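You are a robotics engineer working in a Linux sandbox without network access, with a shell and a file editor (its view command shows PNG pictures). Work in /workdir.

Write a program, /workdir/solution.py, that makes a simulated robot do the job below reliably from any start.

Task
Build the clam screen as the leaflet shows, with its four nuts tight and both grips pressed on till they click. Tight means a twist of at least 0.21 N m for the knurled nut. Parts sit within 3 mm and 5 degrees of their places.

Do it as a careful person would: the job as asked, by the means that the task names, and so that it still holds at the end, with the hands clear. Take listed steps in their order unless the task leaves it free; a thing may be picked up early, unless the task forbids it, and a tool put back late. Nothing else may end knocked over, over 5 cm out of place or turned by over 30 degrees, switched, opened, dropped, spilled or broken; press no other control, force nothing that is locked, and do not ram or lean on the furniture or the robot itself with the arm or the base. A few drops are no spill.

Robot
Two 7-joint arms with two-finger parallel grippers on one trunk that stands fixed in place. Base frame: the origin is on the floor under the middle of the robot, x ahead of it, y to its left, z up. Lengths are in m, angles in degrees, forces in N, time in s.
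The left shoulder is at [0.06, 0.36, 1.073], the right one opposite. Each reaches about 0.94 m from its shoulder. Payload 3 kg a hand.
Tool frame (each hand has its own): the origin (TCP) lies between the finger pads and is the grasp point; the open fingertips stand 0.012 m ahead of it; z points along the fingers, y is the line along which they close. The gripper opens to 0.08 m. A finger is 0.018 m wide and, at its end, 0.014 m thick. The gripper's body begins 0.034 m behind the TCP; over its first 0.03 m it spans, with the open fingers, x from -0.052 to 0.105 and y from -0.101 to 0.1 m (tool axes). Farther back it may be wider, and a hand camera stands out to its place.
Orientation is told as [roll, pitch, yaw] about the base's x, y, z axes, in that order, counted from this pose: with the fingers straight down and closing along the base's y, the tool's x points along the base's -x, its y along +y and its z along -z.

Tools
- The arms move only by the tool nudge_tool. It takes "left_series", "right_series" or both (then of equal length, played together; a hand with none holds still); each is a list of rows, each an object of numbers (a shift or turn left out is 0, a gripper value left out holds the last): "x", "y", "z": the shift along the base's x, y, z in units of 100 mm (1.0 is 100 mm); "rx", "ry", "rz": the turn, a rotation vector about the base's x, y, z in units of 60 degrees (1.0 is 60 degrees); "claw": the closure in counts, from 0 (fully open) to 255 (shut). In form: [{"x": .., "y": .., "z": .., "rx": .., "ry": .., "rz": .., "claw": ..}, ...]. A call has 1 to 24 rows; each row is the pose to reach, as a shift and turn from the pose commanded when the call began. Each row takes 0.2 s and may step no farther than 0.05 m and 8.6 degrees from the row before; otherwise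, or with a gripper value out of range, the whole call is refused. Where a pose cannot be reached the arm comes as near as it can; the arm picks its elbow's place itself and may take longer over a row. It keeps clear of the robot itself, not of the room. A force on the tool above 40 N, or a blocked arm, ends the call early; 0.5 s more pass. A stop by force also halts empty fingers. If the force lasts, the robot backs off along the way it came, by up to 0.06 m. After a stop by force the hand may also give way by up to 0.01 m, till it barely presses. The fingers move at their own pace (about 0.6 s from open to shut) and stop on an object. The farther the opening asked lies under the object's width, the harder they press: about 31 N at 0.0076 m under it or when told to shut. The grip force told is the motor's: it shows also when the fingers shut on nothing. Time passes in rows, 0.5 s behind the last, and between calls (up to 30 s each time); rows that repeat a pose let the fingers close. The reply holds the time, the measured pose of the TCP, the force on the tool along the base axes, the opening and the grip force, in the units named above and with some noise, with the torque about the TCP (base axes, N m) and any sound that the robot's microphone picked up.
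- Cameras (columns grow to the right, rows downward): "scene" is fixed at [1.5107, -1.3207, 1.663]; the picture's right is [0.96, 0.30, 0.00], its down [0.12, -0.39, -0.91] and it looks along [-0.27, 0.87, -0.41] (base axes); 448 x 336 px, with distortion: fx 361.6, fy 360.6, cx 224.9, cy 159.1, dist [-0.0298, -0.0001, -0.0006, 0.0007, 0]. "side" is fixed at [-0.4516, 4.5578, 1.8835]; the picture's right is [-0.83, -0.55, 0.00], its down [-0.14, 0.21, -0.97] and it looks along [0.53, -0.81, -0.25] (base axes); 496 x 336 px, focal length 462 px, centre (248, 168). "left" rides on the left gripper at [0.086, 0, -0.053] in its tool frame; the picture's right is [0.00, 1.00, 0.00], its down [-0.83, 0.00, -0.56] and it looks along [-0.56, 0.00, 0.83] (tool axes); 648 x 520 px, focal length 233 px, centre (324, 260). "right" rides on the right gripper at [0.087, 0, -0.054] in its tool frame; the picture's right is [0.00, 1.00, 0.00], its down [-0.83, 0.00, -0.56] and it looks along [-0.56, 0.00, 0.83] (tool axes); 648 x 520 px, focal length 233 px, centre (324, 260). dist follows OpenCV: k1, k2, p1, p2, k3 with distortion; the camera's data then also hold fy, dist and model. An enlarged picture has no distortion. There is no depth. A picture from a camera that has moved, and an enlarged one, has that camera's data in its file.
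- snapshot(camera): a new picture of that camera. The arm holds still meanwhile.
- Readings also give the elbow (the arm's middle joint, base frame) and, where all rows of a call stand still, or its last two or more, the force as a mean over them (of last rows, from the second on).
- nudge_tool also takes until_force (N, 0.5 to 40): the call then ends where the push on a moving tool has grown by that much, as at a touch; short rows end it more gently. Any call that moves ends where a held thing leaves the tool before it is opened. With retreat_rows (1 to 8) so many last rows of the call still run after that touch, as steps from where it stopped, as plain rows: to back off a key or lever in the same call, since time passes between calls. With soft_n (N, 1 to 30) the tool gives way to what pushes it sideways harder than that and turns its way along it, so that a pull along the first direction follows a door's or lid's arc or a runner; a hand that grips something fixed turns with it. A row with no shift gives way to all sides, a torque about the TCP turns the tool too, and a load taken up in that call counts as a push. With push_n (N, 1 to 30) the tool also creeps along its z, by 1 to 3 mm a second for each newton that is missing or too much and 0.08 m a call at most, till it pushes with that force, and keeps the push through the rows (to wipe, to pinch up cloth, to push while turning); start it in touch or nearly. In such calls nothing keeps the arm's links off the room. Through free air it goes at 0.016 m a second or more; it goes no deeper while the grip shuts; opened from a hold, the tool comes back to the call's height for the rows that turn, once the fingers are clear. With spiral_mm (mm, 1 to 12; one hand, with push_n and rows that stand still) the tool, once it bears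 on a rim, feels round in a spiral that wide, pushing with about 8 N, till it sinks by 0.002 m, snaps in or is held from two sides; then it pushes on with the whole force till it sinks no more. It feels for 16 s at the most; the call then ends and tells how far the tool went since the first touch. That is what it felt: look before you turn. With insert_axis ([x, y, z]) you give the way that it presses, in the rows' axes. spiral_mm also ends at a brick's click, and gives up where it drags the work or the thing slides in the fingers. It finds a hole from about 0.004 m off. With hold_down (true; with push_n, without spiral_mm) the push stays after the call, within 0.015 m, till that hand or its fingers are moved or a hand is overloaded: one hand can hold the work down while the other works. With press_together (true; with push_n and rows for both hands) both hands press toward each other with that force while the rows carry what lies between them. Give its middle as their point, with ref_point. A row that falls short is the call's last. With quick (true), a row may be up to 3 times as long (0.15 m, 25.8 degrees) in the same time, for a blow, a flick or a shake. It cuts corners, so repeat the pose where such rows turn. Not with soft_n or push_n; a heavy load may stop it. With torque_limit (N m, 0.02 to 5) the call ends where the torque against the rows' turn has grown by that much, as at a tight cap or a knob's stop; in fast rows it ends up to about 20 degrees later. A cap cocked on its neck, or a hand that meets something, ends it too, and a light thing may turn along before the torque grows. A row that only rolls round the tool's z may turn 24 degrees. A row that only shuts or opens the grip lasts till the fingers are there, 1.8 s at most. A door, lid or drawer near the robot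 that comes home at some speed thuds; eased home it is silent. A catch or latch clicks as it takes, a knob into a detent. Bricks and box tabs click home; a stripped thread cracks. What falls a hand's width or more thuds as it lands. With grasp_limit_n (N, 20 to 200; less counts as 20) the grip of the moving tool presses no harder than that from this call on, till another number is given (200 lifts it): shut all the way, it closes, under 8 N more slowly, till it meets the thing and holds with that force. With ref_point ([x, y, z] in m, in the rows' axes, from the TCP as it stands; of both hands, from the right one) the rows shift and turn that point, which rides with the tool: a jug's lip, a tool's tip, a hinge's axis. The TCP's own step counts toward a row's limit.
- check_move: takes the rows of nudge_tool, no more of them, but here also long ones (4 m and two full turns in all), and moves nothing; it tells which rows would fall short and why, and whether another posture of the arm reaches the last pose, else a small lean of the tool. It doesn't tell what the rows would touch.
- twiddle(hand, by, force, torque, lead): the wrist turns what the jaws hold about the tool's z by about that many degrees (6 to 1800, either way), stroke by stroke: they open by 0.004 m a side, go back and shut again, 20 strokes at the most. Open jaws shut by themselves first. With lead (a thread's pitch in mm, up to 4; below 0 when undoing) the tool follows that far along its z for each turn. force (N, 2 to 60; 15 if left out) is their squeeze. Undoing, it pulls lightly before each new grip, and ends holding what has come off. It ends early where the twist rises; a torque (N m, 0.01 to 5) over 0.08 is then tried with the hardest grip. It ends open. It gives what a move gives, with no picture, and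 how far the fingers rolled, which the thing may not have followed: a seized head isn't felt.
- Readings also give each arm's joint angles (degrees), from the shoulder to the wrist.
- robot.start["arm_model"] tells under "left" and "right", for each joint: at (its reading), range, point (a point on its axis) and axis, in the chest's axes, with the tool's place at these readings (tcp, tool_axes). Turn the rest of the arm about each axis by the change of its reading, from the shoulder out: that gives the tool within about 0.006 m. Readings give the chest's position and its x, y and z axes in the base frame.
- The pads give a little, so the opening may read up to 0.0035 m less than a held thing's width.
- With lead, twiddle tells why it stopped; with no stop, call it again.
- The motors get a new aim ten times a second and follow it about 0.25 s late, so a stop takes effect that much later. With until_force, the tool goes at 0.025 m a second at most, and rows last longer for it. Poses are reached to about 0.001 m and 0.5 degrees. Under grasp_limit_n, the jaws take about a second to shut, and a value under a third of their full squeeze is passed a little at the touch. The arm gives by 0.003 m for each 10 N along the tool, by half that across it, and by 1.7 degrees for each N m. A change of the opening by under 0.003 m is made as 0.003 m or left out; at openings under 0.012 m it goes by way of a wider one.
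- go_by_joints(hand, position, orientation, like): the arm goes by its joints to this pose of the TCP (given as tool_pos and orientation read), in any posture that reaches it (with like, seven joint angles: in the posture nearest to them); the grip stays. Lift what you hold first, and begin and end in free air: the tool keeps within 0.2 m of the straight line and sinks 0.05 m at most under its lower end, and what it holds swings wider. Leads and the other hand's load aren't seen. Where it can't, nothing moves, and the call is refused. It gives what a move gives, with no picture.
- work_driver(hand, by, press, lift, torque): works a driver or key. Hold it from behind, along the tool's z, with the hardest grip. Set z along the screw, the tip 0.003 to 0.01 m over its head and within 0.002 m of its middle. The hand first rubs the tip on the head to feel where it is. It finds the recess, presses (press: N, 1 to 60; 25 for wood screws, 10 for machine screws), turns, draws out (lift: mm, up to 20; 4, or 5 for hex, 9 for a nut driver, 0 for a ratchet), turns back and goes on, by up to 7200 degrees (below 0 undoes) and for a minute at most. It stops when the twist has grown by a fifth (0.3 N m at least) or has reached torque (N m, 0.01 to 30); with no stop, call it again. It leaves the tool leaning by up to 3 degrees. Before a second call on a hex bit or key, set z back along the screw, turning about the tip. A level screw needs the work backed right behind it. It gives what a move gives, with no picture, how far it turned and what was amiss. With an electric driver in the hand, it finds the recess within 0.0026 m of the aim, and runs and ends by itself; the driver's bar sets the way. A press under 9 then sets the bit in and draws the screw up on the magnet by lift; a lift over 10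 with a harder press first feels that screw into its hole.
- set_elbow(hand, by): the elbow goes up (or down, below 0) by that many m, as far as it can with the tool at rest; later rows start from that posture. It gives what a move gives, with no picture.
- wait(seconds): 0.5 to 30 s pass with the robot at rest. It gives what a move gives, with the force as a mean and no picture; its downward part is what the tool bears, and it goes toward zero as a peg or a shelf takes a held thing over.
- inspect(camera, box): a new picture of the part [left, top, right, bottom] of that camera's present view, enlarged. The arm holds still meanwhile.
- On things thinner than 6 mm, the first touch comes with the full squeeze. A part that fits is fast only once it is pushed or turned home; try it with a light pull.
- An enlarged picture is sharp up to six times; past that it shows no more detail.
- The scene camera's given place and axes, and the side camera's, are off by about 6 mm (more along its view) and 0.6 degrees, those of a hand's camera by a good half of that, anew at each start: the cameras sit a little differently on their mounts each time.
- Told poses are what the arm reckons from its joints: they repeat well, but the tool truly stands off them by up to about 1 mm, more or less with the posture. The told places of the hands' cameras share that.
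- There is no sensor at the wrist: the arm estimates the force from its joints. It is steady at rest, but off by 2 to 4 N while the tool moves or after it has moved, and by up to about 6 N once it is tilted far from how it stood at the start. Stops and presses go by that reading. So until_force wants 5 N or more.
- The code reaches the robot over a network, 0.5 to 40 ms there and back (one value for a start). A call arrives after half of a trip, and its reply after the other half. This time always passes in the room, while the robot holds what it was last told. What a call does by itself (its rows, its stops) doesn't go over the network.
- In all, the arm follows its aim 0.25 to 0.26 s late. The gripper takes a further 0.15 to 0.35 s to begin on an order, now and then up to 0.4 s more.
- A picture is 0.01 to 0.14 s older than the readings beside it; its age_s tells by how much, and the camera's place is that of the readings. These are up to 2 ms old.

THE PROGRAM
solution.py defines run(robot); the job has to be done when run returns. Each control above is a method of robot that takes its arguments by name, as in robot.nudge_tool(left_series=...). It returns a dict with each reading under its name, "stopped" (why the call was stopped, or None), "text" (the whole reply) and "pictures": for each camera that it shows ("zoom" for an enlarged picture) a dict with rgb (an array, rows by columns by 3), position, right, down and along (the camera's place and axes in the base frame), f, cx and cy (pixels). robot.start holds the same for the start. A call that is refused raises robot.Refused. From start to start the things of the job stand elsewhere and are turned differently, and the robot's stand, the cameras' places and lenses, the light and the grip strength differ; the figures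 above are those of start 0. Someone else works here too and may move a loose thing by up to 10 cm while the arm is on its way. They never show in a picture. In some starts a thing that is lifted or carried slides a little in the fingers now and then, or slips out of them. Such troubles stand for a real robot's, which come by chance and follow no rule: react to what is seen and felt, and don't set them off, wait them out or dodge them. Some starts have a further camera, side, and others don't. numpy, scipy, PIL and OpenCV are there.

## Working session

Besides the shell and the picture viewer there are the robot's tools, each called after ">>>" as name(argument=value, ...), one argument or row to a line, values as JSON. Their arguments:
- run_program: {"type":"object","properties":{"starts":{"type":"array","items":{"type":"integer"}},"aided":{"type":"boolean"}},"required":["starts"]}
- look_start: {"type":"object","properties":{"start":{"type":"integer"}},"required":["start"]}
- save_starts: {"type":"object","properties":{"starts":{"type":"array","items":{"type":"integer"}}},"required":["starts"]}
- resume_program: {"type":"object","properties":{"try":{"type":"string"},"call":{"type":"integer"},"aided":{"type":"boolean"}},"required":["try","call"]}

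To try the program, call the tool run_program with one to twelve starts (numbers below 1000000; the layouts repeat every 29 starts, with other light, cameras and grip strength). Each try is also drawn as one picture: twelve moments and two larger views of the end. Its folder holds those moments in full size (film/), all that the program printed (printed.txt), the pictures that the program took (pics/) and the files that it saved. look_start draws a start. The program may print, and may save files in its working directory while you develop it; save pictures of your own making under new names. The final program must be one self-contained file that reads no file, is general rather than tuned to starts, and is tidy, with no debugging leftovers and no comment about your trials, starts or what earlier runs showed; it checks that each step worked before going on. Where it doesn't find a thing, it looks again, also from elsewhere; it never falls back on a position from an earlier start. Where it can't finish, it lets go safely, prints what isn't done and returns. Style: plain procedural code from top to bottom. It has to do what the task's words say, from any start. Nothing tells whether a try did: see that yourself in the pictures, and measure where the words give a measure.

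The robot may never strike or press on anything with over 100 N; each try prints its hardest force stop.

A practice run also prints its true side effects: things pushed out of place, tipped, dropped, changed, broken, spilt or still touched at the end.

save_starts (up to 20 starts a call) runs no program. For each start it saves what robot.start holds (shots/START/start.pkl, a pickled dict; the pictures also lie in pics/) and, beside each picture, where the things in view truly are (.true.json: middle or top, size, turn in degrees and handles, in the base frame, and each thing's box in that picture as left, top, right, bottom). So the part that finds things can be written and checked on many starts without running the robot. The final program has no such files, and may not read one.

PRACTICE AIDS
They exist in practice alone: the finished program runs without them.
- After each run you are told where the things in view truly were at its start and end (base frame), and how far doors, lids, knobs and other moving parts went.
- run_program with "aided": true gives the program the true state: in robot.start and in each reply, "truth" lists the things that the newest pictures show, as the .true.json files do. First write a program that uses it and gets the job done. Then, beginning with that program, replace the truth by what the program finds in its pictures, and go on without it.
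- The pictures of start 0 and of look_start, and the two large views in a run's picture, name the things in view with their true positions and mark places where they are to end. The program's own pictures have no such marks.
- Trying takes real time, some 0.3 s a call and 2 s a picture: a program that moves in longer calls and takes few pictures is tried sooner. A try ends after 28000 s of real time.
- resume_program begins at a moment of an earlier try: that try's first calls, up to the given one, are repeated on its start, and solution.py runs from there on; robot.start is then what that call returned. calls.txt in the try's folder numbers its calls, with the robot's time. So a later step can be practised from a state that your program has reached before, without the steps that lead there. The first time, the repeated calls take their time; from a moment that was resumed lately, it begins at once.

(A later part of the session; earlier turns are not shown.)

```bash
cd /workdir && cat src/30_chart.py src/40_fit.py src/50_find.py
```

```text
# ---------------------------------------------------------------- colours and the chart of the table

CELL = 0.002
GRID = np.stack(np.meshgrid(np.arange(0.44, 1.06, CELL), np.arange(-0.66, 0.66, CELL), [0.], indexing='ij'), -1)[:, :, 0]


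def cell_of(points):
    index = np.rint((np.asarray(points)[..., :2] - GRID[0, 0, :2]) / CELL).astype(int)
    return np.clip(index[..., 0], 0, GRID.shape[0] - 1), np.clip(index[..., 1], 0, GRID.shape[1] - 1)


def raw_tones(rgb):
    red, green, blue = np.log(rgb.astype(np.float32) + 4).transpose(2, 0, 1)
    return np.stack([red - green, blue - (red + green) / 2, (red + green + blue) / 3], -1)


def learn_table(view):
    """Notes the table's own colour as this camera shows it."""
    tones = sample(view, raw_tones(view['rgb']), GRID[80:250:2, 80:-80:2] + UP * TABLE).reshape(-1, 3)
    usual = np.median(tones, 0)
    for _ in range(3):
        usual = np.median(tones[np.abs(tones - usual)[:, :2].max(1) < 0.06], 0)
    S['usual'][view['hand']] = usual


def in_sight(view, points):
    """Which points lie in the picture and aren't hidden by the hand or by the view's `hidden` shapes."""
    origin, axes = view['tool']
    free = np.zeros(view['rgb'].shape[:2], np.uint8)
    free[2:-2, 2:-2] = 1
    half = view['width'] / 2
    shapes = [[(x, sign * (half + y), z) for x in (-0.013, 0.013) for y, z in
               ((-0.004, 0.017), (0.017, 0.017), (-0.004, -0.02), (0.034, -0.036), (0.004, -0.036))] for sign in (1, -1)]
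    shapes.append([(x, y, z) for x in (-0.06, 0.033) for y in (-0.11, 0.11) for z in (-0.029, -0.05)])
    for shape in [origin + np.array(shape) @ axes.T for shape in shapes] + view.get('hidden', []):
        outline = project(view, shape)
        cv2.fillConvexPoly(free, cv2.convexHull(np.clip(outline, -2e4, 2e4).astype(np.int32)), 0)
    return (sample(view, free, points) > 0) & ((points - view['eye']) @ view['axes'][:, 2] > 0.01)


def ramp(value, low, high):
    return np.clip((value - low) / (high - low), 0, 1)


def paint(tone, name):
    """How much the tones look like a material, from 0 to 1."""
    red, cool, light = tone[..., 0], tone[..., 1], tone[..., 2]
    if name == 'red':
        return ramp(red, 0.45, 0.8)
    if name == 'blue':
        return ramp(cool - 0.5 * red, 0.45, 0.8)
    if name == 'brass':
        return ramp(-cool - 0.8 * np.maximum(red - 0.15, 0), 0.15, 0.4)
    plain = ramp(np.abs(red), 0.35, 0.2)
    if name == 'black':
        return ramp(-light, 0.6, 0.9) * plain * ramp(cool, -0.1, 0.0)
    if name == 'dark':
        return plain * (ramp(-light, 0.2, 1.4) + ramp(cool, -0.02, 0.25) * ramp(-light, 0.3, 0.6)) * 0.6
    if name == 'steel':
        return ramp(cool, 0.02, 0.1) * ramp(cool - 0.5 * red, 0.65, 0.5) * plain * ramp(light, -1.0, -0.65)
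    return ramp(np.hypot(red, cool), 0.09, 0.05) * ramp(light, -1.0, -0.7)


def chart(views, z, *materials):
    """Where the materials show on the level z, each cell taken mostly from the steepest view."""
    points = GRID + UP * z
    total, weights = 0, 1e-9
    for view in views:
        weight = in_sight(view, points) * unit(view['eye'] - points)[..., 2] ** 20
        total = total + sample(view, layer(view, materials), points) * weight
        weights = weights + weight
    return (total / weights).astype(np.float32)


def layer(view, materials):
    if materials not in view['layers']:
        tone = raw_tones(view['rgb']) - S['usual'][view['hand']]
        view['layers'][materials] = np.max([paint(tone, name) for name in materials], 0)
    return view['layers'][materials]


def table_top(views):
    """Distance of each cell from the table's rim, zero off the table."""
    labels, count = ndimage.label(ndimage.binary_opening(chart(views, TABLE, 'table') > 0.5, iterations=3))
    large = np.isin(labels, 1 + np.flatnonzero(np.bincount(labels.ravel())[1:] > 3000))
    hull = cv2.convexHull(cv2.findNonZero(large.astype(np.uint8)))
    return ndimage.distance_transform_edt(cv2.fillConvexPoly(np.zeros(large.shape, np.uint8), hull, 1)) * CELL


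def matches(image, around, shape, radius, count, least, allowed):
    """Places (x, y, yaw, score) where `image` fills a shape and `around` leaves the zones round it empty.

    shape(along, across) gives the zones, the filled one first, from the distances to its middle.
    """
    size = int(radius / CELL) + 1
    x, y = np.mgrid[-size:size + 1, -size:size + 1] * CELL
    rows, columns = np.nonzero(image > 0.5)
    found = []
    if not len(rows):
        return found
    window = np.s_[max(0, rows.min() - size):rows.max() + size, max(0, columns.min() - size):columns.max() + size]
    best, angles = np.full(image[window].shape, -1.), np.zeros(image[window].shape)
    for yaw in np.arange(0, 180, 180 / size):
        cos, sin, _ = towards(yaw)
        zones = shape(np.abs(x * cos + y * sin), np.abs(y * cos - x * sin))
        means = [cv2.filter2D(source[window], -1, zone / zone.sum(), borderType=cv2.BORDER_CONSTANT)
                 for source, zone in zip((image, around, around), zones)]
        score = means[0] - np.max(means[1:], 0)
        angles[score > best] = yaw
        best = np.maximum(best, score)
    best[~allowed[window]] = -1
    while len(found) < count and best.max() > least:
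        cell = np.unravel_index(best.argmax(), best.shape)
        found.append((*GRID[window][cell][:2], angles[cell], best[cell]))
        along, across, _ = np.abs((GRID[window] - GRID[window][cell]) @ spin(angles[cell])).transpose(2, 0, 1)
        same_way = np.abs(wrap(angles - angles[cell], 180)) < 20
        best[shape(along / 1.6, across / 1.6)[0] & same_way | shape(along * 1.5, across)[0]] = -1
    return found


def oblong(length, width, gap, ends=False):
    def zones(along, across):
        along, across = along - length / 2, across - width / 2
        core, beyond = (along < 0) & (across < 0), np.maximum(along, across) < gap
        if ends:
            return core, beyond & (across > 0.002) & (along < 0), beyond & (along > 0.003) & (across < 0)
        return core, beyond & ~core
    return zones


def ring(along, across):
    off = np.abs(np.maximum(along - 0.138, across - 0.085))
    return off < 0.01, (off > 0.013) & (off < 0.025)


def disc(radius):
    size = int(radius / CELL)
    return (np.hypot(*np.mgrid[-size:size + 1, -size:size + 1]) * CELL <= radius).astype(np.uint8)


# ---------------------------------------------------------------- fitting outlines

def make_part(kind, x, y, z, yaw):
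    return dict(kind=kind, at=np.array([x, y, z]), axes=spin(yaw))


def make_frame(place, rise=0.):
    return make_part('frame', *place[:2], TABLE + 0.01 + rise, place[2])


def place_of(part):
    return np.r_[part['at'][:2], heading(part['axes'][:, 0])]


def placed(part, points):
    return part['at'] + np.asarray(points) @ part['axes'].T


def corners(part):
    return placed(part, (np.indices((2, 2, 2)).reshape(3, -1).T - 0.5) * SIZE[part['kind']])


def apart(one, other):
    """How far two places of a part differ, at its ends."""
    ends = np.array([[1, 0, 0], [-1, 0, 0]]) * SIZE[one['kind']][0] / 2 * (one['kind'] != 'nut')
    return np.linalg.norm(placed(one, ends) - placed(other, ends), axis=1).max()


def rim_of(kind):
    """Points on a part's outline: x, y, the outward direction, and the outline's lowest and highest z."""
    length, width, height = SIZE[kind]
    if kind == 'grip':
        return None
    if kind == 'nut':
        return np.array([[*towards(a)[:2] * 0.0135, *towards(a)[:2], -0.003, 0.009] for a in range(0, 360, 15)])
    if kind == 'frame':
        rows = [(u, 0.085 + s * 0.0115, 0, s) for u in np.arange(0.008, 0.121, 0.016) for s in (1, -1)]
        rows += [(0.138 + s * 0.0115, v, s, 0) for v in np.arange(0.012, 0.065, 0.01) for s in (1, -1)]
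        levels = 0.009, 0.009
    elif kind == 'bar':
        rows = [(u, 0.005, 0, 1) for u in np.arange(0.004, 0.07, 0.008)] + [(0.0955, 0.0007, 1, 0)]
        levels = 0.0024, 0.0024
    else:
        along = [0.0165 + 0.033 * i + d for i in range(3) for d in (-0.005, 0.005)] + [0.112, 0.122, 0.132, 0.142]
        rows = [(u, width / 2, 0, 1) for u in along] + [(length / 2, v, 1, 0) for v in (0.002, 0.007)]
        levels = -height / 2 + 0.002 * (kind == 'red'), height / 2
    return np.array([(a * x, b * y, a * nx, b * ny, *levels) for x, y, nx, ny in rows for a in (1, -1) for b in (1, -1)])


def strip_rims(kind):
    """A strip's outline with its two holes, for close views."""
    top = SIZE[kind][2] / 2
    holes = [(*(towards(a)[:2] * 0.0035 + (u, 0)), *-towards(a)[:2], top, top) for u in (-0.135, 0.135) for a in range(0, 360, 30)]
    return [(np.concatenate([rim_of(kind), holes]), (kind,))]


def flat_outline(rim, eye):
    """Points of a rim as they bound the part from the eye, with the outline's direction and the outward one."""
    facing = ((eye[:2] - rim[:, :2]) * rim[:, 2:4]).sum(1) > 0
    outward = rim[:, 2:5] * [1, 1, 0]
    return np.c_[rim[:, :2], np.where(facing, rim[:, 4], rim[:, 5])], np.cross(UP, outward), outward


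def grip_outline(eye):
    """The same for a grip, which is round."""
    axis, near = np.array([1., 0, 0]), unit(eye * [0, 1, 1])
    side = np.cross(axis, near)
    rows = []
    for u in np.arange(-0.024, 0.028, 0.004):
        radius = np.interp(u, (-0.026, -0.015, 0.003), (0.0125, 0.0125, 0.011))
        cos = min(radius / (eye @ near), 1)
        for outward in (near * cos + sign * side * math.sqrt(1 - cos ** 2) for sign in (1, -1)):
            rows.append((axis * u + outward * radius, axis, outward))
    for sign, circles in ((1, [(0.03, 0.011)]), (-1, [(-0.03, 0.0085), (-0.026, 0.0125)])):
        for offset in np.linspace(-0.006, 0.006, 5):
            points = [axis * u + side * offset + near * half * math.sqrt(radius ** 2 - offset ** 2)
                      for u, radius in circles for half in (1, -1)]
            point = max(points, key=lambda p: sign * unit(p - eye)[0])
            rows.append((point, unit(np.cross(axis, point)), axis * sign))
    return np.array(rows).transpose(1, 0, 2)


def edge_marks(view, image, part, rim, span):
    """The picture's edges near the outline: outline points, edge points, normals of their sight planes, grain."""
    eye = (view['eye'] - part['at']) @ part['axes']
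    local, tangent, outward = grip_outline(eye) if rim is None else flat_outline(rim, eye)
    points, tangent, outward = placed(part, local), tangent @ part['axes'].T, outward @ part['axes'].T
    normal = unit(np.cross(tangent, points - view['eye']))
    normal *= np.sign((normal * outward).sum(1))[:, None]
    grain = np.abs((points - view['eye']) @ view['axes'][:, 2]) / view['f']
    offsets = np.linspace(-1, 1, 61) * (span + 4 * grain[:, None])
    probes = points[:, None] + normal[:, None] * offsets[..., None]
    shift = (tangent * np.minimum(3 * grain, 0.002)[:, None])[:, None]
    profile = np.mean([sample(view, image, probes + shift * d) for d in np.linspace(-1, 1, 5)], 0)
    drop = ndimage.gaussian_filter1d(-np.gradient(profile, axis=1), 2, axis=1)
    best = (drop * (1 - 0.3 * np.linspace(-1, 1, 61) ** 2))[:, 5:-5].argmax(1) + 5
    near = np.abs(offsets - np.take_along_axis(offsets, best[:, None], 1)) < np.maximum(2.5 * grain, span / 5)[:, None]
    mass = np.maximum(drop, 0) * near
    edge = (mass * offsets).sum(1) / (mass.sum(1) + 1e-6)
    visible = in_sight(view, probes[:, ::10]).all(1)
    return local[visible], (points + normal * edge[:, None])[visible], normal[visible], grain[visible], mass.sum(1)[visible]


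def fit(views, part, span, loose=(0.0005, 0.2), rims=None, drift=0.02):
    """The part moved onto its outline in the views, with the share of the outline that was seen.

    `loose` tells how far its height (m) and its tilt (degrees) may be off, `drift` how far its place.
    """
    rims = rims or [(rim_of(part['kind']), (MATERIAL[part['kind']],))]
    layers = [(view, layer(view, materials), rim) for view in views for rim, materials in rims]
    doubt = np.array([drift, drift, loose[0], 1e-4, math.radians(loose[1]), 1e-4 if part['kind'] == 'nut' else 10 * drift, 2e-4])
    total = np.zeros(7)
    for reach in (span, span, span / 2, 0.0015, 0.0015):
        marks = [edge_marks(view, image, part, rim, reach) for view, image, rim in layers]
        local, edge, normal, grain, mass = (np.concatenate(column) for column in zip(*marks))
        if len(local) < 6:
            return dict(part, seen=0., miss=1., doubt=doubt)
        gap = ((edge - placed(part, local)) * normal).sum(1)
        normal = normal @ part['axes']
        terms = np.c_[normal, np.cross(local, normal), grain / 0.001]
        noise = 0.00015 + 0.4 * grain + 0.0003 * np.abs(normal[:, 2])
        trust = ramp(mass, 0.2, 0.5) / noise ** 2
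        step = np.zeros(7)
        for scale in np.geomspace(reach + 0.001, 0.0003, 8):
            weight = trust / (1 + ((gap - terms @ step) / (scale + noise)) ** 2) ** 2
            matrix = terms.T @ (terms * weight[:, None]) + np.diag(doubt ** -2)
            step = np.linalg.solve(matrix, terms.T @ (gap * weight) - np.r_[total[:6], 0] / doubt ** 2)
        total += step
        part = dict(part, at=placed(part, step[:3]), axes=part['axes'] @ turn(step[3:6]))
    miss = np.abs(gap - terms @ step) / noise
    return dict(part, seen=float(np.mean((miss < 2) & (mass > 0.3))), miss=float(np.mean(np.minimum(miss, 2) ** 2)),
                doubt=np.sqrt(np.diag(np.linalg.inv(matrix))))


# ---------------------------------------------------------------- finding the parts

def find_nuts(views, on_table):
    brass = chart(views, 0.731, 'brass')
    spots = matches(brass, brass, lambda a, b: (np.hypot(a, b) < 0.012, np.abs(np.hypot(a, b) - 0.021) < 0.003),
                    0.025, 8, 0.4, on_table)
    return [fit(views, make_part('nut', x, y, 0.729, 0), 0.006, (0.003, 0.1)) for x, y, _, _ in spots]


def fit_grip(views, grip, span):
    """Fits a grip both ways round and keeps the better one."""
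    both = [fit(views, dict(grip, axes=grip['axes'] @ spin(yaw)), span, (0.0005, 0.5)) for yaw in (0, 180)]
    both[0]['other'], both[1]['other'] = both[1]['miss'], both[0]['miss']  #D
    return min(both, key=lambda part: part['miss'])


def find_grips(views, on_table):
    black = chart(views, 0.732, 'black') * np.where(on_table, 1, 0.5).astype(np.float32)
    solid = np.maximum(black, chart(views, 0.74, 'red', 'blue') * on_table)
    spots = matches(black, solid, oblong(0.058, 0.02, 0.012, True), 0.048, 4, 0.45, on_table)
    return [dict(fit_grip(views, make_part('grip', x, y, 0.732, yaw), 0.005), score=score) for x, y, yaw, score in spots]


def misfit(views, strip):
    """Share of a notched strip's silhouette in which the views disagree with it."""
    edges = np.r_[-0.148, [0.033 * i + d for i in range(-3, 4) for d in (-0.005, 0.005)], 0.148]
    boxes = [[(u, v, z) for u in ends for v in (-0.011, 0.011) for z in (-0.008, 0 if i % 2 else 0.008)]
             for i, ends in enumerate(zip(edges, edges[1:]))]
    boxes = placed(strip, np.array(boxes) @ turn([math.pi / 2 * (strip['kind'] == 'tipped'), 0, 0]))
    probes = placed(strip, lattice((-0.12, 0.12), (-0.025, 0.025), (0, 0), step=0.0007))[None, ::3]
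    wrong, count = 0, 1
    for view in views:
        shape = np.zeros(view['rgb'].shape[:2], np.uint8)
        for box in np.clip(project(view, boxes) - 0.5, -2e3, 2e3):
            cv2.fillConvexPoly(shape, cv2.convexHull(np.rint(box * 16).astype(np.int32)), 1, shift=4)
        inner, outer = (sample(view, f(shape, None), probes) > 0 for f in (cv2.erode, cv2.dilate))
        blue, visible = sample(view, layer(view, ('blue',)), probes) > 0.5, in_sight(view, probes)
        wrong += (visible & np.where(blue, ~outer, inner)).sum()
        count += (visible & outer).sum()
    return wrong / count


def fit_notched(views, strip, span):
    """Fits a notched strip upright and on either side, and keeps the best."""
    fits = [fit(views, dict(strip, kind=kind, axes=strip['axes'] @ spin(yaw)), span, (0.02, 5))
            for kind, yaw in (('blue', 0), ('tipped', 0), ('tipped', 180))]
    note('lie', ['%.3f %.2f' % (misfit(views, part), part['seen']) for part in fits])  #D
    return min(fits, key=lambda part: misfit(views, part) + 0.003 * (part['kind'] == 'tipped'))


def find_strips(views, on_table, kind):
    image = chart(views, 0.738, kind) * on_table
    spots = matches(image, image, oblong(0.296, 0.018, 0.012), 0.162, 2, 0.4, on_table)
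    strips = [fit(views, make_part(kind, x, y, 0.736, yaw), 0.012, (0.02, 5)) for x, y, yaw, _ in spots]
    return [fit_notched(views, strip, 0.005) for strip in strips] if kind == 'blue' else strips


def find_bars(views, on_table):
    steel = chart(views, 0.738, 'steel') * (1 - cv2.dilate(chart(views, 0.738, 'blue'), disc(0.008)))
    thin = steel - cv2.morphologyEx(steel, cv2.MORPH_OPEN, disc(0.009))
    spots = matches(thin, thin, oblong(0.19, 0.008, 0.008), 0.105, 9, 0.42, on_table)
    return [fit(views, make_part('bar', x, y, 0.738, yaw), 0.008, (0.02, 5)) for x, y, yaw, _ in spots]


def built(*kinds):
    """The seats that hold their part."""
    return [seat for seat in S['seats'] if seat['filled'] and seat['kind'] in (kinds or NEEDED)]


def loose(*kinds):
    return [part for part in S['loose'] if part['kind'] in kinds]


def frame_rims():
    """Outline of the frame, with the topmost strip in place of a long side that is covered."""
    rim = rim_of('frame')
    rims = []
    for v in (-0.085, 0.085):
        for seat in [seat for seat in built('blue', 'red') if seat['at'][1] * v > 0][-1:]:
            rims.append((rim_of(seat['kind']) + [0, v, 0, 0, seat['at'][2], seat['at'][2]], (seat['kind'],)))
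            rim = rim[(rim[:, 3] == 0) | (rim[:, 1] * v < 0)]
    return rims + [(rim, ('steel',))]


def find_frame(views):
    image = chart(views, 0.74, 'steel', 'blue', 'red')
    for x, y, yaw, _ in matches(image, image, ring, 0.2, 1, 0.3, S['top'] > 0.03):
        before = heading(S['frame']['axes'][:, 0]) if 'frame' in S else 90
        frame = fit(views, make_frame((x, y, before + wrap(yaw - before, 180))), 0.008, rims=frame_rims())
        if frame['seen'] > 0.4:
            return frame
    raise Trouble('the frame is not in sight')


def on_frame(seat, frame=None):
    frame = frame or S['frame']
    return dict(seat, at=placed(frame, seat['at']), axes=frame['axes'] @ seat['axes'])


def footprint(part, margin):
    local = np.abs((GRID - at_height(part['at'], 0)) @ spin(heading(part['axes'][:, 0])))
    return (local[..., 0] < SIZE[part['kind']][0] / 2 + margin) & (local[..., 1] < SIZE[part['kind']][1] / 2 + margin)


def is_seated(views, seat):
    """Whether the views show a strip or bar in its seat."""
    goal = on_frame(seat)
    found = fit(views, goal, 0.005, (0.001, 0.5))
    aside = np.abs((corners(found) - corners(goal)) @ goal['axes'][:, 1]).max()
    note('seated', seat['kind'], len(views), '%.2f %.1f' % (found['seen'], aside * 1000))  #D
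    return found['seen'] > 0.35 and aside < 0.005


def resting(part):
    """The part, raised where it would reach into the table."""
    return dict(part, at=at_height(part['at'], max(part['at'][2], TABLE + SIZE[part['kind']][2] / 2 - 0.0005)))


def next_seat():
    return next((seat for seat in S['seats'] if not (seat['filled'] and seat['fast'])), None)


def without(views, seats):
    return [dict(view, hidden=[corners(on_frame(seat)) for seat in seats]) for view in views]


def find_loose(views, kind):
    on_table = S['top'] > 0
    if kind == 'bar':
        return find_bars(without(views, built('bar')), S['top'] > 0.025)
    if kind == 'nut':
        return find_nuts(without(views, built('nut')), on_table)
    if kind == 'grip':
        return find_grips(without(views, built()), on_table)
    return find_strips(without(views, built(kind)), on_table, kind)


def take_stock(views):
    """Finds the frame, the loose parts and what else stands on the table."""
    S['frame'] = find_frame(views)
    seat = next_seat()
    if seat and seat['kind'] in ('blue', 'bar', 'red'):
        seat['filled'] = is_seated(views, seat)
    S['loose'] = []
    for kind in NEEDED:
        missing = NEEDED[kind] - len(built(kind))
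        kept = []
        for part in sorted(find_loose(views, kind) if missing else [], key=lambda part: -part['seen'] - part.get('score', 0)):
            if part['seen'] > 0.35 and all(np.linalg.norm(part['at'] - other['at']) > 0.01 for other in kept):
                kept.append(resting(part))
        S['loose'] += kept[:missing]
    views = without(views, built())
    racks = chart(views, 0.73, 'black') * (S['top'] > 0.006) > 0.5
    for part in [S['frame']] + loose('grip'):
        racks &= ~footprint(part, 0.006)
    bare = chart(views, TABLE, 'table', 'red', 'blue', 'black')
    tall = cv2.morphologyEx(((bare < 0.5) & (GRID[..., 0] > 0.85)).astype(np.uint8), cv2.MORPH_OPEN, disc(0.025)) > 0
    S['ground'] = np.where(tall & ~footprint(S['frame'], 0.01), 0.95, np.where(ndimage.binary_opening(racks), 0.732, TABLE))
    note('stock', brief(S['frame']), ''.join(part['kind'][:2] + ' ' for part in S['loose']), [errors(part) for part in S['loose']])  #D
```

```bash
cd /workdir && cat src/60_plan.py src/70_handle.py
```

```text
# ---------------------------------------------------------------- room for the hands

def lattice(*spans, step):
    return np.stack(np.meshgrid(*[np.linspace(a, b, 1 + math.ceil((b - a) / step)) for a, b in spans]), -1).reshape(-1, 3)


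def stamp(top, points):
    np.maximum.at(top, cell_of(points), points[:, 2])


def solid(part):
    points = lattice(*[(-size / 2, size / 2) for size in SIZE[part['kind']]], step=0.0016)
    if part['kind'] == 'nut':
        points = points[np.hypot(points[:, 0], points[:, 1]) < 0.0141]
    if part['kind'] == 'frame':
        points = points[(np.abs(points[:, 0]) > 0.126) | (np.abs(points[:, 1]) > 0.073)]
        points = np.concatenate([points] + [lattice((u - r, u + r), (v - r, v + r), (z, z), step=0.0016)
                                            for u, v, r, z in STUDS + PEGS])
    return placed(part, points)


def heights(parts):
    top = S['ground'].copy()
    for part in parts:
        stamp(top, solid(part))
    return top


def things(but=None):
    return [part for part in S['loose'] if part is not but] + [S['frame']] + [on_frame(seat) for seat in built()]


def finger_points(width):
    return np.array([(x, sign * (width / 2 + t * thickness), z) for x in (-0.009, -0.003, 0.003, 0.009) for sign in (1, -1)
                     for z, thickness in ((0.012, 0.014), (0.002, 0.015), (-0.008, 0.018), (-0.02, 0.024), (-0.03, 0.028))
                     for t in (0, 0.25, 0.5, 0.75, 1)])


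BODY = np.concatenate([
    lattice((-0.021, 0.021), (-0.101, 0.101), (-0.034, -0.034), step=0.008),
    lattice((-0.032, 0.032), (-0.103, 0.103), (-0.055, -0.055), step=0.008),
    lattice((0.08, 0.095), (-0.017, 0.017), (-0.048, -0.048), step=0.008),
    lattice((0.035, 0.105), (-0.017, 0.017), (-0.062, -0.062), step=0.008),
    lattice((0.113, 0.113), (-0.017, 0.017), (-0.09, -0.076), step=0.008),
    lattice((-0.052, -0.03), (-0.03, 0.03), (-0.09, -0.043), step=0.008),
    [(*towards(a)[:2] * radius, z) for a in range(0, 360, 10) for radius, z in ((0.048, -0.11), (0.06, -0.15), (0.09, -0.2), (0.08, -0.25))]])


def room(top, poses, width):
    """Height by which the hand clears everything in each pose, less the margins wanted."""
    points, axes = np.array([p for p, _ in poses]), np.array([r for _, r in poses])
    least = []
    for shape, spread, margin in ((finger_points(width), 3, 0.0012), (BODY, 7, 0.005)):
        hand = points[:, None] + shape @ axes.transpose(0, 2, 1)
        least.append((hand[..., 2] - ndimage.maximum_filter(top, spread)[cell_of(hand)]).min(1) - margin)
    return np.minimum(*least)


def strain(hand, poses, top, width):
    """Cost of each pose: infinite where the hand doesn't fit or reach, small where it does with ease and hasn't failed."""
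    cost = np.full(len(poses), np.inf)
    free = np.flatnonzero(room(top, poses, width) > 0)
    if len(free):
        slack = postures(hand, [poses[i] for i in free])[1]
        cost[free] = np.where(slack > 1, (np.maximum(25 - slack, 0) / 12) ** 2 + ramp(slack, 60, 0) / 4, np.inf)
    points, axes = np.array([p for p, _ in poses]), np.array([r for _, r in poses])
    for _, point, tried in [entry for entry in S['tried'] if entry[0] == hand]:
        cost += 2 * ramp(np.linalg.norm(points - point, axis=1), 0.016, 0.006) * ramp(angle_between(axes, tried), 40, 0)
    return cost


def reach_from(hand, points):
    return np.hypot(points[..., 0] - 0.06, points[..., 1] - 0.36 * SIDE[hand])


# ---------------------------------------------------------------- where the frame goes

def frame_points(places, local):
    """World points of the frame's local points, for each place (x, y, yaw)."""
    cos, sin = np.cos(np.radians(places[..., 2:])), np.sin(np.radians(places[..., 2:]))
    u, v = np.asarray(local).T[:2]
    return np.stack([places[..., :1] + cos * u - sin * v, places[..., 1:2] + sin * u + cos * v], -1)


def stretch(places):
    """The longest reach that building on the frame asks of an arm there."""
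    studs = frame_points(places, STUDS)
    strips = reach_from('left', frame_points(places, [(u, v) for v in (-0.085, 0.085) for u in (-0.06, 0.06)]))
    bars = reach_from('right', frame_points(places, [(-0.099, 0), (0.099, 0)])) - 0.03
    return np.max([np.minimum(reach_from('left', studs), reach_from('right', studs)).max(-1),
                   strips.reshape(-1, 2, 2).min(-1).max(-1), bars.max(-1)], 0)


def plan_slide():
    """The best straight slide of the frame: its places along the way, or None if none helps."""
    start = place_of(S['frame'])
    fixed = heights(loose('blue', 'tipped', 'red', 'bar')) > TABLE + 0.001
    gap = ndimage.distance_transform_edt(~fixed) * CELL
    outline = lattice((-0.15, 0.15), (-0.097, 0.097), (0, 0), step=0.008)
    outline = outline[(np.abs(outline[:, 0]) > 0.149) | (np.abs(outline[:, 1]) > 0.096)]
    places = np.stack(np.meshgrid(np.arange(0.58, 0.9, 0.005), np.arange(-0.25, 0.2, 0.01), start[2] + np.arange(-100, 101, 2.5)),
                      -1).reshape(-1, 3)
    places = places[stretch(places) < min(stretch(start[None])[0] - 0.005, 0.83)]
    cells = cell_of(frame_points(places, outline))
    clear, inland = gap[cells].min(1), S['top'][cells].min(1)
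    cost = (np.maximum(stretch(places), 0.745) + 0.02 * np.hypot(*(places - start)[:, :2].T)
            + 0.00005 * np.abs(places[:, 2] - start[2]) + 0.3 * np.maximum(0.025 - clear, 0) + 0.3 * np.maximum(0.012 - inland, 0))
    for part in loose('nut', 'grip'):
        cost += 0.002 * (np.linalg.norm(frame_points(places, outline[::3]) - part['at'][:2], axis=-1).min(1) < 0.04)
    cost[(clear < 0.008) | (inland <= 0)] = np.inf
    tight = min(gap[cell_of(frame_points(start, outline))].min() - 0.002, 0.008)
    for i in np.argsort(cost)[:np.isfinite(cost).sum()]:
        way = np.linspace(start, places[i], 25)
        if gap[cell_of(frame_points(way, outline))].min() >= tight:
            return way
    return None


def hand_cloud(point, axes):
    arm = [(0, 0, -z) for z in (0.2, 0.25, 0.3)]
    return point + np.concatenate([BODY[::5], arm]) @ axes.T


def plan_drag(first, last):
    """Poses at which the two hands take a post each, and hold it at the end, to slide the frame between two places."""
    frames = [make_frame(place) for place in (first, last)]
    tops = [heights(S['loose'] + [frame] + [on_frame(seat, frame) for seat in built()]) for frame in frames]
    options = {}
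    for hand in SIDE:
        options[hand] = []
        for u, v, _, tip in STUDS + PEGS:
            ends = [placed(frame, (u, v, tip - (0.008 if built() or not v else 0.018))) for frame in frames]
            ahead = bearing(hand, ends[0])
            grips = [(tool(ahead + side * SIDE[hand], pitch), abs(pitch) / 100)
                     for side in range(0, 241, 30) for pitch in (-20, 0, 15, 30, 42)]
            cost = np.array([extra for _, extra in grips])
            for end, top in zip(ends, tops):
                near = np.linalg.norm(GRID[..., :2] - end[:2], axis=-1) < 0.009
                cost += strain(hand, [(end, axes) for axes, _ in grips], np.where(near, TABLE, top), 0.024)
            options[hand] += [(c, ends, axes) for c, (axes, _) in zip(cost, grips) if np.isfinite(c)]
    pairs = [(left[0] + right[0] + 10 * max(0.27 - np.linalg.norm(left[1][0] - right[1][0]), 0), left[1:], right[1:])
             for left in options['left'] for right in options['right']
             if np.linalg.norm(left[1][0] - right[1][0]) > 0.15 and all(left[1][i][1] > right[1][i][1] + 0.1 for i in (0, 1))]
    for _, left, right in sorted(pairs, key=lambda pair: pair[0]):
        if all(cdist(hand_cloud(left[0][i], left[1]), hand_cloud(right[0][i], right[1])).min() > 0.07 for i in (0, 1)):
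            return dict(left=left, right=right)
    return None


# ---------------------------------------------------------------- how to hold a part

def make_hold(kind, along, side, pitch, roll, tip, opening, cost):
    """A way to hold a part: its place in the tool's frame, with the fingertips `tip` above its middle.

    A round part may be taken with the hand rolled about it; `level` gives its axes with that roll taken out.
    """
    axes = tool(side, pitch, roll)
    rise = tip + 0.012 * math.cos(math.radians(pitch)) + 0.009 * abs(math.sin(math.radians(pitch)))
    tcp = np.array([along, 0, 0]) - rise * tool(side, 0, roll)[:, 2]
    width = SIZE[kind][0] if kind == 'grip' and side % 180 == 90 else SIZE[kind][1]
    return dict(kind=kind, at=-axes.T @ tcp, axes=axes.T, level=tool(side, pitch).T, width=width, opening=width + opening,
                cost=cost + (0.014 - opening) * 100)


def levelled(hold):
    return dict(hold, axes=hold['level'])


def holds_for(kind, building):
    """The ways to hold a part for building it in, or for only moving it."""
    if kind == 'nut':
        rows = [(0, side, pitch, 0, -0.0065, abs(pitch) / 60) for side in range(0, 360, 15)
                for pitch in ((0,) if building else (-15, 0, 20, 35, 45))]
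    elif kind == 'grip' and building:
        rows = [(-0.011, 180, pitch, roll, -0.009, abs(pitch + 25) / 10 + abs(roll) / 10)
                for pitch in (-30, -25, -18) for roll in (-12, 0, 12)]
    elif kind == 'grip':
        rows = [(0, side, pitch, roll, -0.008, abs(pitch) / 60 + abs(roll) / 20 + (side % 180 > 0))
                for side in (0, 90, 180, 270) for pitch in (-20, 0, 20, 35, 45) for roll in ((0,) if side % 180 else (-18, 0, 18))]
    elif kind == 'tipped':
        rows = [(along * (1 - side / 90), side, pitch, 0, tip, abs(pitch) / 25 + abs(along) * 20 + tip * 100) for side in (0, 180)
                for along in (-0.0825, -0.05, -0.0165, 0.0165, 0.05, 0.0825) for pitch in (-8, 0, 8) for tip in (0.004, 0.006)]
    elif kind == 'bar':
        rows = [(along * (1 - side / 90), side, pitch, roll, tip,
                 abs(pitch) / 20 + abs(roll) / 15 + abs(along - 0.008) * 40 + (tip + 0.006) * 200)
                for along in (-0.015, 0, 0.008, 0.02) for side in (0, 180) for pitch in (-12, 0, 15)
                for roll in (-23, -18, -10, 0, 10, 18, 23) for tip in (-0.006, -0.004)]
    else:
        tip = -0.006 if kind == 'blue' else -0.003
        rows = [(along * (1 - side / 90), side, pitch, 0, tip + less, abs(pitch) / 25 + cost + less * 1000) for side in (0, 180)
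                for along, cost in ((0.1, 3), (0.0825, 0.8), (0.066, 0.3), (0.05, 0), (0.0165, 2), (-0.0165, 3), (-0.05, 4))
                for pitch in (-22, -15, -8, 0, 10, 20, 30, 40) for less in (0, 0.002)]
    return [make_hold(kind, *row[:5], opening, row[5]) for row in rows for opening in (0.014, 0.007)]


def tool_pose(part, hold):
    axes = part['axes'] @ hold['axes'].T
    return part['at'] - axes @ hold['at'], axes


def carried(hand):
    point, axes = pose(hand)
    return dict(S['hold'][hand], at=point + axes @ S['hold'][hand]['at'], axes=axes @ S['hold'][hand]['axes'])


def ways_to_take(hand, part, building):
    """The holds with which the hand gets at the part where it lies, each with its whole cost, best first."""
    top = heights(things(but=part))
    holds = holds_for(part['kind'], building)
    ways = []
    for opening in set(hold['opening'] for hold in holds):
        some = [hold for hold in holds if hold['opening'] == opening]
        poses = [tool_pose(part, hold) for hold in some]
        cost = strain(hand, poses, top, opening) + 3 * reach_from(hand, part['at'])
        ways += [dict(hold, cost=hold['cost'] + c) for hold, c in zip(some, cost) if np.isfinite(c)]
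    return sorted(ways, key=lambda hold: hold['cost'])


def best_way(hand, holds, goals, top):
    """The cheapest (cost, hold, goal) that sets a part down at one of the goals."""
    pairs = [(hold, goal) for hold in holds for goal in goals]
    if not pairs:
        return np.inf, None, None
    poses = [tool_pose(dict(goal, at=goal['at'] + UP * 0.003), levelled(hold)) for hold, goal in pairs]
    cost = strain(hand, poses, top, holds[0]['width'] + 0.006) + [hold['cost'] + goal.get('cost', 0) for hold, goal in pairs]
    return cost.min(), *pairs[cost.argmin()]


def free_spots(part, user, keep_out):
    """Places on the table for a small part, handy for the arm that will build it in, best first."""
    top = heights(things(but=part))
    taken = (top > TABLE + 0.001) | keep_out | footprint(part, 0)
    gap = ndimage.distance_transform_edt(~taken) * CELL - SIZE[part['kind']][0] / 2
    inland = S['top'] - SIZE[part['kind']][0] / 2
    reach = reach_from(user, GRID)
    cost = (100 * np.maximum(0.035 - gap, 0) + 50 * np.maximum(0.03 - inland, 0) + 30 * np.maximum(reach - 0.72, 0)
            + 10 * np.maximum(0.56 - reach, 0) + 2 * np.linalg.norm(GRID[..., :2] - part['at'][:2], axis=-1))
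    cost[(gap < 0.008) | (inland < 0.008) | (reach > 0.78)] = np.inf
    spots = []
    while len(spots) < 14 and np.isfinite(cost.min()):
        cell = np.unravel_index(cost.argmin(), cost.shape)
        spots.append((GRID[cell], cost[cell]))
        cost[np.linalg.norm(GRID - GRID[cell], axis=-1) < 0.05] = np.inf
    turns = [(yaw, 0) for yaw in range(0, 360, 45)] if part['kind'] == 'nut' else [
        (yaw, min(abs(yaw), 100) / 50) for yaw in (0, 30, -30, 60, -60, 90, -90, 135, -135, 180)]
    goals = [dict(make_part(part['kind'], *spot[:2], TABLE + SIZE[part['kind']][2] / 2, bearing(user, spot) + yaw), cost=c + extra)
             for spot, c in spots for yaw, extra in turns]
    if part['kind'] == 'nut' or not goals:
        return goals
    hold = min(holds_for(part['kind'], True), key=lambda hold: hold['cost'])
    extra = strain(user, [tool_pose(goal, hold) for goal in goals], ndimage.maximum_filter(top, 5), hold['opening'])
    return [dict(goal, cost=goal['cost'] + min(cost, 5)) for goal, cost in zip(goals, extra)]


# ---------------------------------------------------------------- getting about

def home(hand):
    return np.array([0.45, 0.42 * SIDE[hand], 1.05]), tool(90 * SIDE[hand])


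def load_points(hand):
    """Points of the hand and of what it holds, in the tool's frame."""
    shapes = [BODY[::3], finger_points(0.08)]
    if S['hold'][hand]:
        length, width, height = SIZE[S['hold'][hand]['kind']]
        box = lattice((-length / 2, length / 2), (-width / 2, width / 2), (-height / 2, height / 2), step=0.03)
        shapes.append(placed(S['hold'][hand], box))
    return np.concatenate(shapes)


def route(hand, stations, step):
    poses, start = [], S['aim'][hand]
    for station in stations:
        if np.linalg.norm(station[0] - start[0]) > 1e-4 or not np.allclose(station[1], start[1], atol=1e-3):
            poses += path(hand, start, station, step)
            start = station
    return poses + [stations[-1]]


def travel(hand, point, axes, width=None):
    """Rises clear of the work, crosses over, drawing the arm in where it must, and comes down to the pose."""
    for other in SIDE:
        if other != hand and np.linalg.norm(point - home(hand)[0]) > 0.001:
            park(other)
    shape = load_points(hand)
    tall = ndimage.maximum_filter(S['ground'], 15) > 0.9
    ends = [S['aim'][hand], (np.array(point, float), axes)]
    near_by = np.linalg.norm(ends[0][0] - ends[1][0]) < 0.15 and angle_between(ends[0][1], ends[1][1]) < 15
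    safe = (0.812 if built('grip') else 0.79) + (0.02 if S['hold'][hand] else 0)
    for pull in (0, 0.05, 0.1, 0.15, 0.2):
        inward = [towards(bearing(hand, p)) * (0 if near_by else np.clip(reach_from(hand, p) - 0.76 + 2 * pull, 0, 0.1 + pull))
                  for p, _ in ends]
        gates = [(p - shift, r) for (p, r), shift in zip(ends, inward)]
        swept = np.array([p + shape @ r.T for p, r in path(hand, *gates, 0.02)])
        if not tall[cell_of(swept)].any():
            break
    level = safe + max(-(shape @ r.T)[:, 2].min() for _, r in path(hand, *gates, 1) + ends)
    stations = [(at_height(p, max(p[2], level)), r) for p, r in (ends[0], *gates, ends[1])] + ends[1:]
    stopped = play({hand: route(hand, stations, 0.03 if S['hold'][hand] else 0.045)}, width)['stopped']
    if stopped:
        raise Trouble(stopped)
    settle(hand)


def park(hand):
    """Takes the hand home, by the joints where its posture is in the way."""
    if np.linalg.norm(S['aim'][hand][0] - home(hand)[0]) < 0.01:
        return
    try:
        travel(hand, *home(hand))
    except Trouble:
        if pose(hand)[0][2] < 0.84 or not repose(hand, *home(hand)):
            raise
    if np.abs(postures(hand, [home(hand)])[0][0] - reading(hand, 'joint angles')).max() > 25:
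        repose(hand, *home(hand))


def survey_views(shift=0.):
    views = []
    for hand in sorted(SIDE, key=lambda hand: -np.linalg.norm(S['aim'][hand][0] - home(hand)[0])):
        for y in (0., 0.34):
            travel(hand, (0.63 + shift, (y + shift) * SIDE[hand], 1.03 - shift / 2), tool(0, 28), 0.08)
            views.append(look(hand))
    return views


def calibrate(hand, marks):
    """Finds how the hand's camera sits on its mount from the holes of the nuts, seen from all round."""
    sign = SIDE[hand]
    plans = []
    for mark in sorted(marks, key=lambda mark: np.linalg.norm(marks - mark, axis=1).sum()):
        poses = []
        for side, pitch, roll, pixel in ((20, 42, 0, (324, 280)), (20, 0, 0, (324, 110)), (60, 0, 25, (450, 260)),
                                         (100, 0, -25, (200, 260)), (130, 30, 0, (324, 130)), (180, -25, 0, (324, 280)),
                                         (180, 0, 0, (324, 110)), (240, 0, 0, (324, 280))):
            axes = tool(bearing(hand, mark) + side * sign, pitch, roll * sign)
            point = eye_pose(mark, axes, 0.1, pixel)[0]
            ray = eye_pose(mark, axes, 1.1, pixel)[0] - point
            poses.append((point + ray * max(0.06, (0.84 - point[2]) / ray[2]), axes))
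        plans.append([p for p, slack in zip(poses, postures(hand, poses)[1]) if slack > 5 and p[0][0] < 0.82])
    sights = []
    for point, axes in max(plans, key=len):
        travel(hand, point, axes)
        view = look(hand)
        for i, mark in enumerate(marks):
            if in_sight(view, mark + lattice((-0.02, 0.02), (-0.02, 0.02), (0, 0), step=0.02)[None]).all():
                found = hole_at(view, mark, 0.014)
                if found is not None and np.linalg.norm(found - view['eye']) < 0.35:
                    sights.append((view, i, project(view, found), np.linalg.norm(found - view['eye']) / view['f']))

    def misses(x):
        places = marks + np.c_[x[7:].reshape(-1, 2), np.zeros(len(marks))]
        seen = [(project(mounted(view, x), places[i]) - pixel) * scale / 0.0003 for view, i, pixel, scale in sights]
        return np.concatenate(seen + [x / np.r_[[0.005] * 3, [0.01] * 3, 0.002, [0.02] * (len(x) - 7)]])

    result = least_squares(misses, np.zeros(7 + 2 * len(marks)), loss='soft_l1', x_scale=1e-3)
    doubt = np.sqrt(np.diag(np.linalg.inv(result.jac.T @ result.jac)))
    e = np.hypot(*result.fun[:2 * len(sights)].reshape(-1, 2).T) * 0.3  #D
    note('cal', hand, [len(p) for p in plans], len(sights), (result.x[:3] * 1000).round(1), np.degrees(result.x[3:6]).round(2), 'dz %.1f' % (result.x[6] * 1000), 'res %.2f %.2f' % (np.median(e), e.max()), 'sd', (doubt[:7] * 1000).round(1))  #D
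    S['mount'][hand], S['sag'][hand] = result.x[:6], result.x[6]
    S['aim'][hand] = pose(hand)


# ---------------------------------------------------------------- taking and setting down

def two_views(hand, point, axes):
    """Pictures from beside and from straight above a grasp, where the hand then stays."""
    above = point + UP * 0.085
    aside = unit(at_height(axes[:, 1], 0)) * 0.07
    views = []
    for spot in (min(above + aside, above - aside, key=lambda p: reach_from(hand, p)), above):
        travel(hand, spot, axes, 0.08)
        views.append(look(hand))
    return views


def refit(views, part):
    """The part as close views show it; one that is about at the table's height rests on it."""
    if part['kind'] in ('blue', 'tipped'):
        found = fit_notched(views, part, 0.007)
    elif part['kind'] == 'grip':
        found = fit_grip(views, part, 0.006)
    else:
        found = fit(views, part, 0.007, (0.003, 0.1) if part['kind'] == 'nut' else (0.02, 5))
    rest = {'nut': 0.729, 'grip': 0.732, 'tipped': 0.731}.get(found['kind'], 0)
    if abs(found['at'][2] - rest) < 0.004:
        found = fit(views, dict(found, at=at_height(found['at'], rest)), 0.003, (0.00002, 0.1))
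    if part['kind'] != 'nut' or views[-1]['tool'][1][2, 2] > -0.95:
        return resting(found)
    hole = hole_at(views[-1], found['at'] + UP * 0.009, 0.003)
    return dict(found, seen=0.) if hole is None else dict(found, at=hole - UP * 0.009)


def take(hand, part, hold):
    """Looks closely at a loose part, grips it and checks the grip; False if it lies otherwise than planned."""
    found = refit(two_views(hand, *tool_pose(part, hold)), part)
    note('take', hand, brief(part), '->', brief(found), errors(found), 'hold', hold['at'], hold['opening'], hold['cost'])  #D
    if found['seen'] < 0.45:
        S['tried'].append((hand, *tool_pose(part, hold)))
        raise Trouble('a %s is not where it was seen' % NAME[part['kind']])
    planned, planned_axes = tool_pose(part, hold)
    part.update(found)
    point, axes = tool_pose(part, hold)
    if part['kind'] != hold['kind'] or np.linalg.norm(point - planned) > 0.012 or angle_between(axes, planned_axes) > 9:
        return False
    S['tried'].append((hand, point, axes))
    move(hand, point + UP * 0.03, axes, hold['opening'], step=0.015)
    move(hand, point, step=0.005, until_force=9)
    S['loose'] = [other for other in S['loose'] if other is not part]
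    S['hold'][hand] = levelled(hold)
    S['origin'][hand] = carried(hand)
    set_jaws(hand, 0)
    show(hand, 'gripped')  #D
    check_hold(hand)
    return True


def check_hold(hand):
    if abs(reading(hand, 'gripper_width') + 0.001 - S['hold'][hand]['width']) > 0.004:
        raise Trouble('the fingers do not hold the %s' % NAME[S['hold'][hand]['kind']])


def lift(hand):
    move(hand, S['aim'][hand][0] + UP * 0.02, step=0.005)
    check_hold(hand)


def let_go(hand, play_room):
    set_jaws(hand, min(reading(hand, 'gripper_width') + 0.001 + play_room, 0.08))
    S['hold'][hand] = None
    move(hand, S['aim'][hand][0] + UP * 0.04, step=0.02)


def carry(hand, goal):
    """Carries what the hand holds to a free place and lowers it there."""
    point, axes = tool_pose(goal, S['hold'][hand])
    travel(hand, point + UP * 0.035, axes)
    if reading(hand, 'gripper_width') < 0.002:
        raise Trouble('the %s has left the fingers' % NAME[goal['kind']])
    advance(hand, point + UP * 0.0005, step=0.004, until_force=7)
    show(hand, 'set')  #D


def set_down(hand, goal):
    carry(hand, goal)
    S['loose'].append(resting({key: carried(hand)[key] for key in ('kind', 'at', 'axes')}))
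    let_go(hand, 0.012)


def stand_up(strip):
    """Lays a tipped strip across the frame, rolled so far that it sinks onto its base as the fingers open."""
    goals = []
    for sign in (1, -1):
        flat = S['frame']['axes'] @ spin(90 - 90 * sign)
        edge, axes = placed(S['frame'], (0, 0.062 * sign, 0.01)), flat @ turn([math.radians(42), 0, 0])
        goals.append(dict(kind='tipped', at=edge + axes @ (0, 0.008, 0.011), axes=axes,
                          upright=dict(kind='blue', at=edge + flat @ (0, -0.011, 0.008), axes=flat)))
    top = heights(things(but=strip))
    cost, hold, goal, hand = min([(*best_way(hand, ways_to_take(hand, strip, False), goals, top), hand) for hand in SIDE],
                                 key=lambda plan: plan[0])
    if not np.isfinite(cost):
        raise Trouble('a notched strip cannot be stood up')
    note('standup', cost, hand, brief(goal), hold['at'])  #D
    if take(hand, strip, hold):
        lift(hand)
        S['tried'].append((hand, *tool_pose(goal, hold)))
        carry(hand, goal)
        look(hand)  #D
        for width in (0.025, 0.04, 0.06):
            set_jaws(hand, width)
        S['hold'][hand] = None
        look(hand)  #D
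        move(hand, S['aim'][hand][0] - S['aim'][hand][1][:, 2] * 0.05, step=0.01)
        S['loose'].append(goal['upright'])


def shift_part(part, users, keep_out):
    """Moves a small part to a free spot, handy for the first of the arms `users` that this can be done for."""
    top = heights(things(but=part))
    for user in users:
        goals = free_spots(part, user, keep_out)
        plans = [(*best_way(hand, ways_to_take(hand, part, False)[:30:3], goals, top), hand) for hand in SIDE
                 if reach_from(hand, part['at']) < 0.89]
        cost, hold, goal, hand = min(plans, key=lambda plan: plan[0], default=(np.inf,) * 4)
        if np.isfinite(cost):
            note('shift', user, cost, brief(goal))  #D
            if take(hand, part, hold):
                lift(hand)
                set_down(hand, goal)
            return
    raise Trouble('a %s cannot be moved' % NAME[part['kind']])


def drag_frame(first, last, grips):
    """Takes a post of the frame in each hand and slides it from one place to the other."""
    for hand in SIDE:
        park(hand)
    starts = {hand: (ends[0], axes) for hand, (ends, axes) in grips.items()}
    together({hand: (point + UP * 0.1, axes) for hand, (point, axes) in starts.items()}, 0.04, 0.08)
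    frame = fit([look(hand) for hand in SIDE], S['frame'], 0.006, rims=frame_rims())
    note('drag', brief(S['frame']), brief(frame), last)  #D
    if frame['seen'] < 0.35 or apart(frame, S['frame']) > 0.006:
        raise Trouble('the frame is not where it was seen')
    posts = {hand: (point - S['frame']['at']) @ S['frame']['axes'] for hand, (point, _) in starts.items()}
    first = np.r_[frame['at'][:2], first[2] + wrap(heading(frame['axes'][:, 0]) - first[2])]

    def poses_at(place, rise):
        frame = make_frame(place, rise)
        return {hand: (placed(frame, posts[hand]), starts[hand][1]) for hand in SIDE}

    together(poses_at(first, 0.04), 0.015, 0.026)
    together(poses_at(first, 0), 0.005, until_force=10)
    play({hand: [S['aim'][hand]] * 4 for hand in SIDE}, 0)
    for hand in SIDE: show(hand, 'post')  #D
    if not all(0.002 < reading(hand, 'gripper_width') < 0.011 for hand in SIDE):
        raise Trouble('the fingers missed a post of the frame')
    count = 3 + int((np.hypot(*(last - first)[:2]) + 0.003 * abs(last[2] - first[2])) / 0.009)
    way = [poses_at(first, 0.004)] * 2 + [poses_at(place, 0.004) for place in np.linspace(first, last, count)]
    way += [poses_at(last, 0.002), poses_at(last, 0)]
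    stopped = play({hand: [poses[hand] for poses in way] for hand in SIDE})['stopped']
    for hand in SIDE: show(hand, 'dragged')  #D
    if stopped:
        raise Trouble(stopped)
    play({hand: [S['aim'][hand]] * 4 for hand in SIDE}, 0.026)
    together(poses_at(last, 0.1), 0.03)
    S['frame'] = make_frame(last)
    S['frame'] = fit([look(hand) for hand in SIDE], S['frame'], 0.008, rims=frame_rims())
    note('dragged', brief(S['frame']))  #D
    together({hand: home(hand) for hand in SIDE}, 0.045)


def together(goals, step, width=None, **options):
    series = {hand: path(hand, S['aim'][hand], goal, step) for hand, goal in goals.items()}
    count = max(map(len, series.values())) + 1
    stopped = play({hand: poses + poses[-1:] * (count - len(poses)) for hand, poses in series.items()}, width, **options)['stopped']
    if stopped:
        raise Trouble(stopped)


def bring_frame():
    """Slides the frame to where the arms can work on it, clearing its way first; tells whether anything was moved."""
    for count in range(12):
        start = place_of(S['frame'])
        way = plan_slide() if stretch(start[None])[0] > 0.775 else None
        if way is None:
            return count > 0
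        swept = np.any([footprint(make_frame(place), 0.012) for place in way], 0)
        in_way = [part for part in loose('nut', 'grip') if (footprint(part, 0) & swept).any()]
        if in_way:
            in_way.sort(key=lambda part: -part['at'][1])
            part = next((part for part in in_way if any(ways_to_take(hand, part, False) for hand in SIDE)), in_way[0])
            middle = np.median([other['at'][1] for other in loose(part['kind'])])
            users = ['left', 'right'] if part['at'][1] > middle else ['right', 'left']
            shift_part(part, users, ndimage.binary_dilation(swept, iterations=3))
            continue
        for last in way[:3:-4]:
            grips = abs(last[2] - start[2]) < 50 and plan_drag(start, last)
            if grips:
                drag_frame(start, last, grips)
                break
        else:
            raise Trouble('the hands cannot get at the frame')
    return True
```

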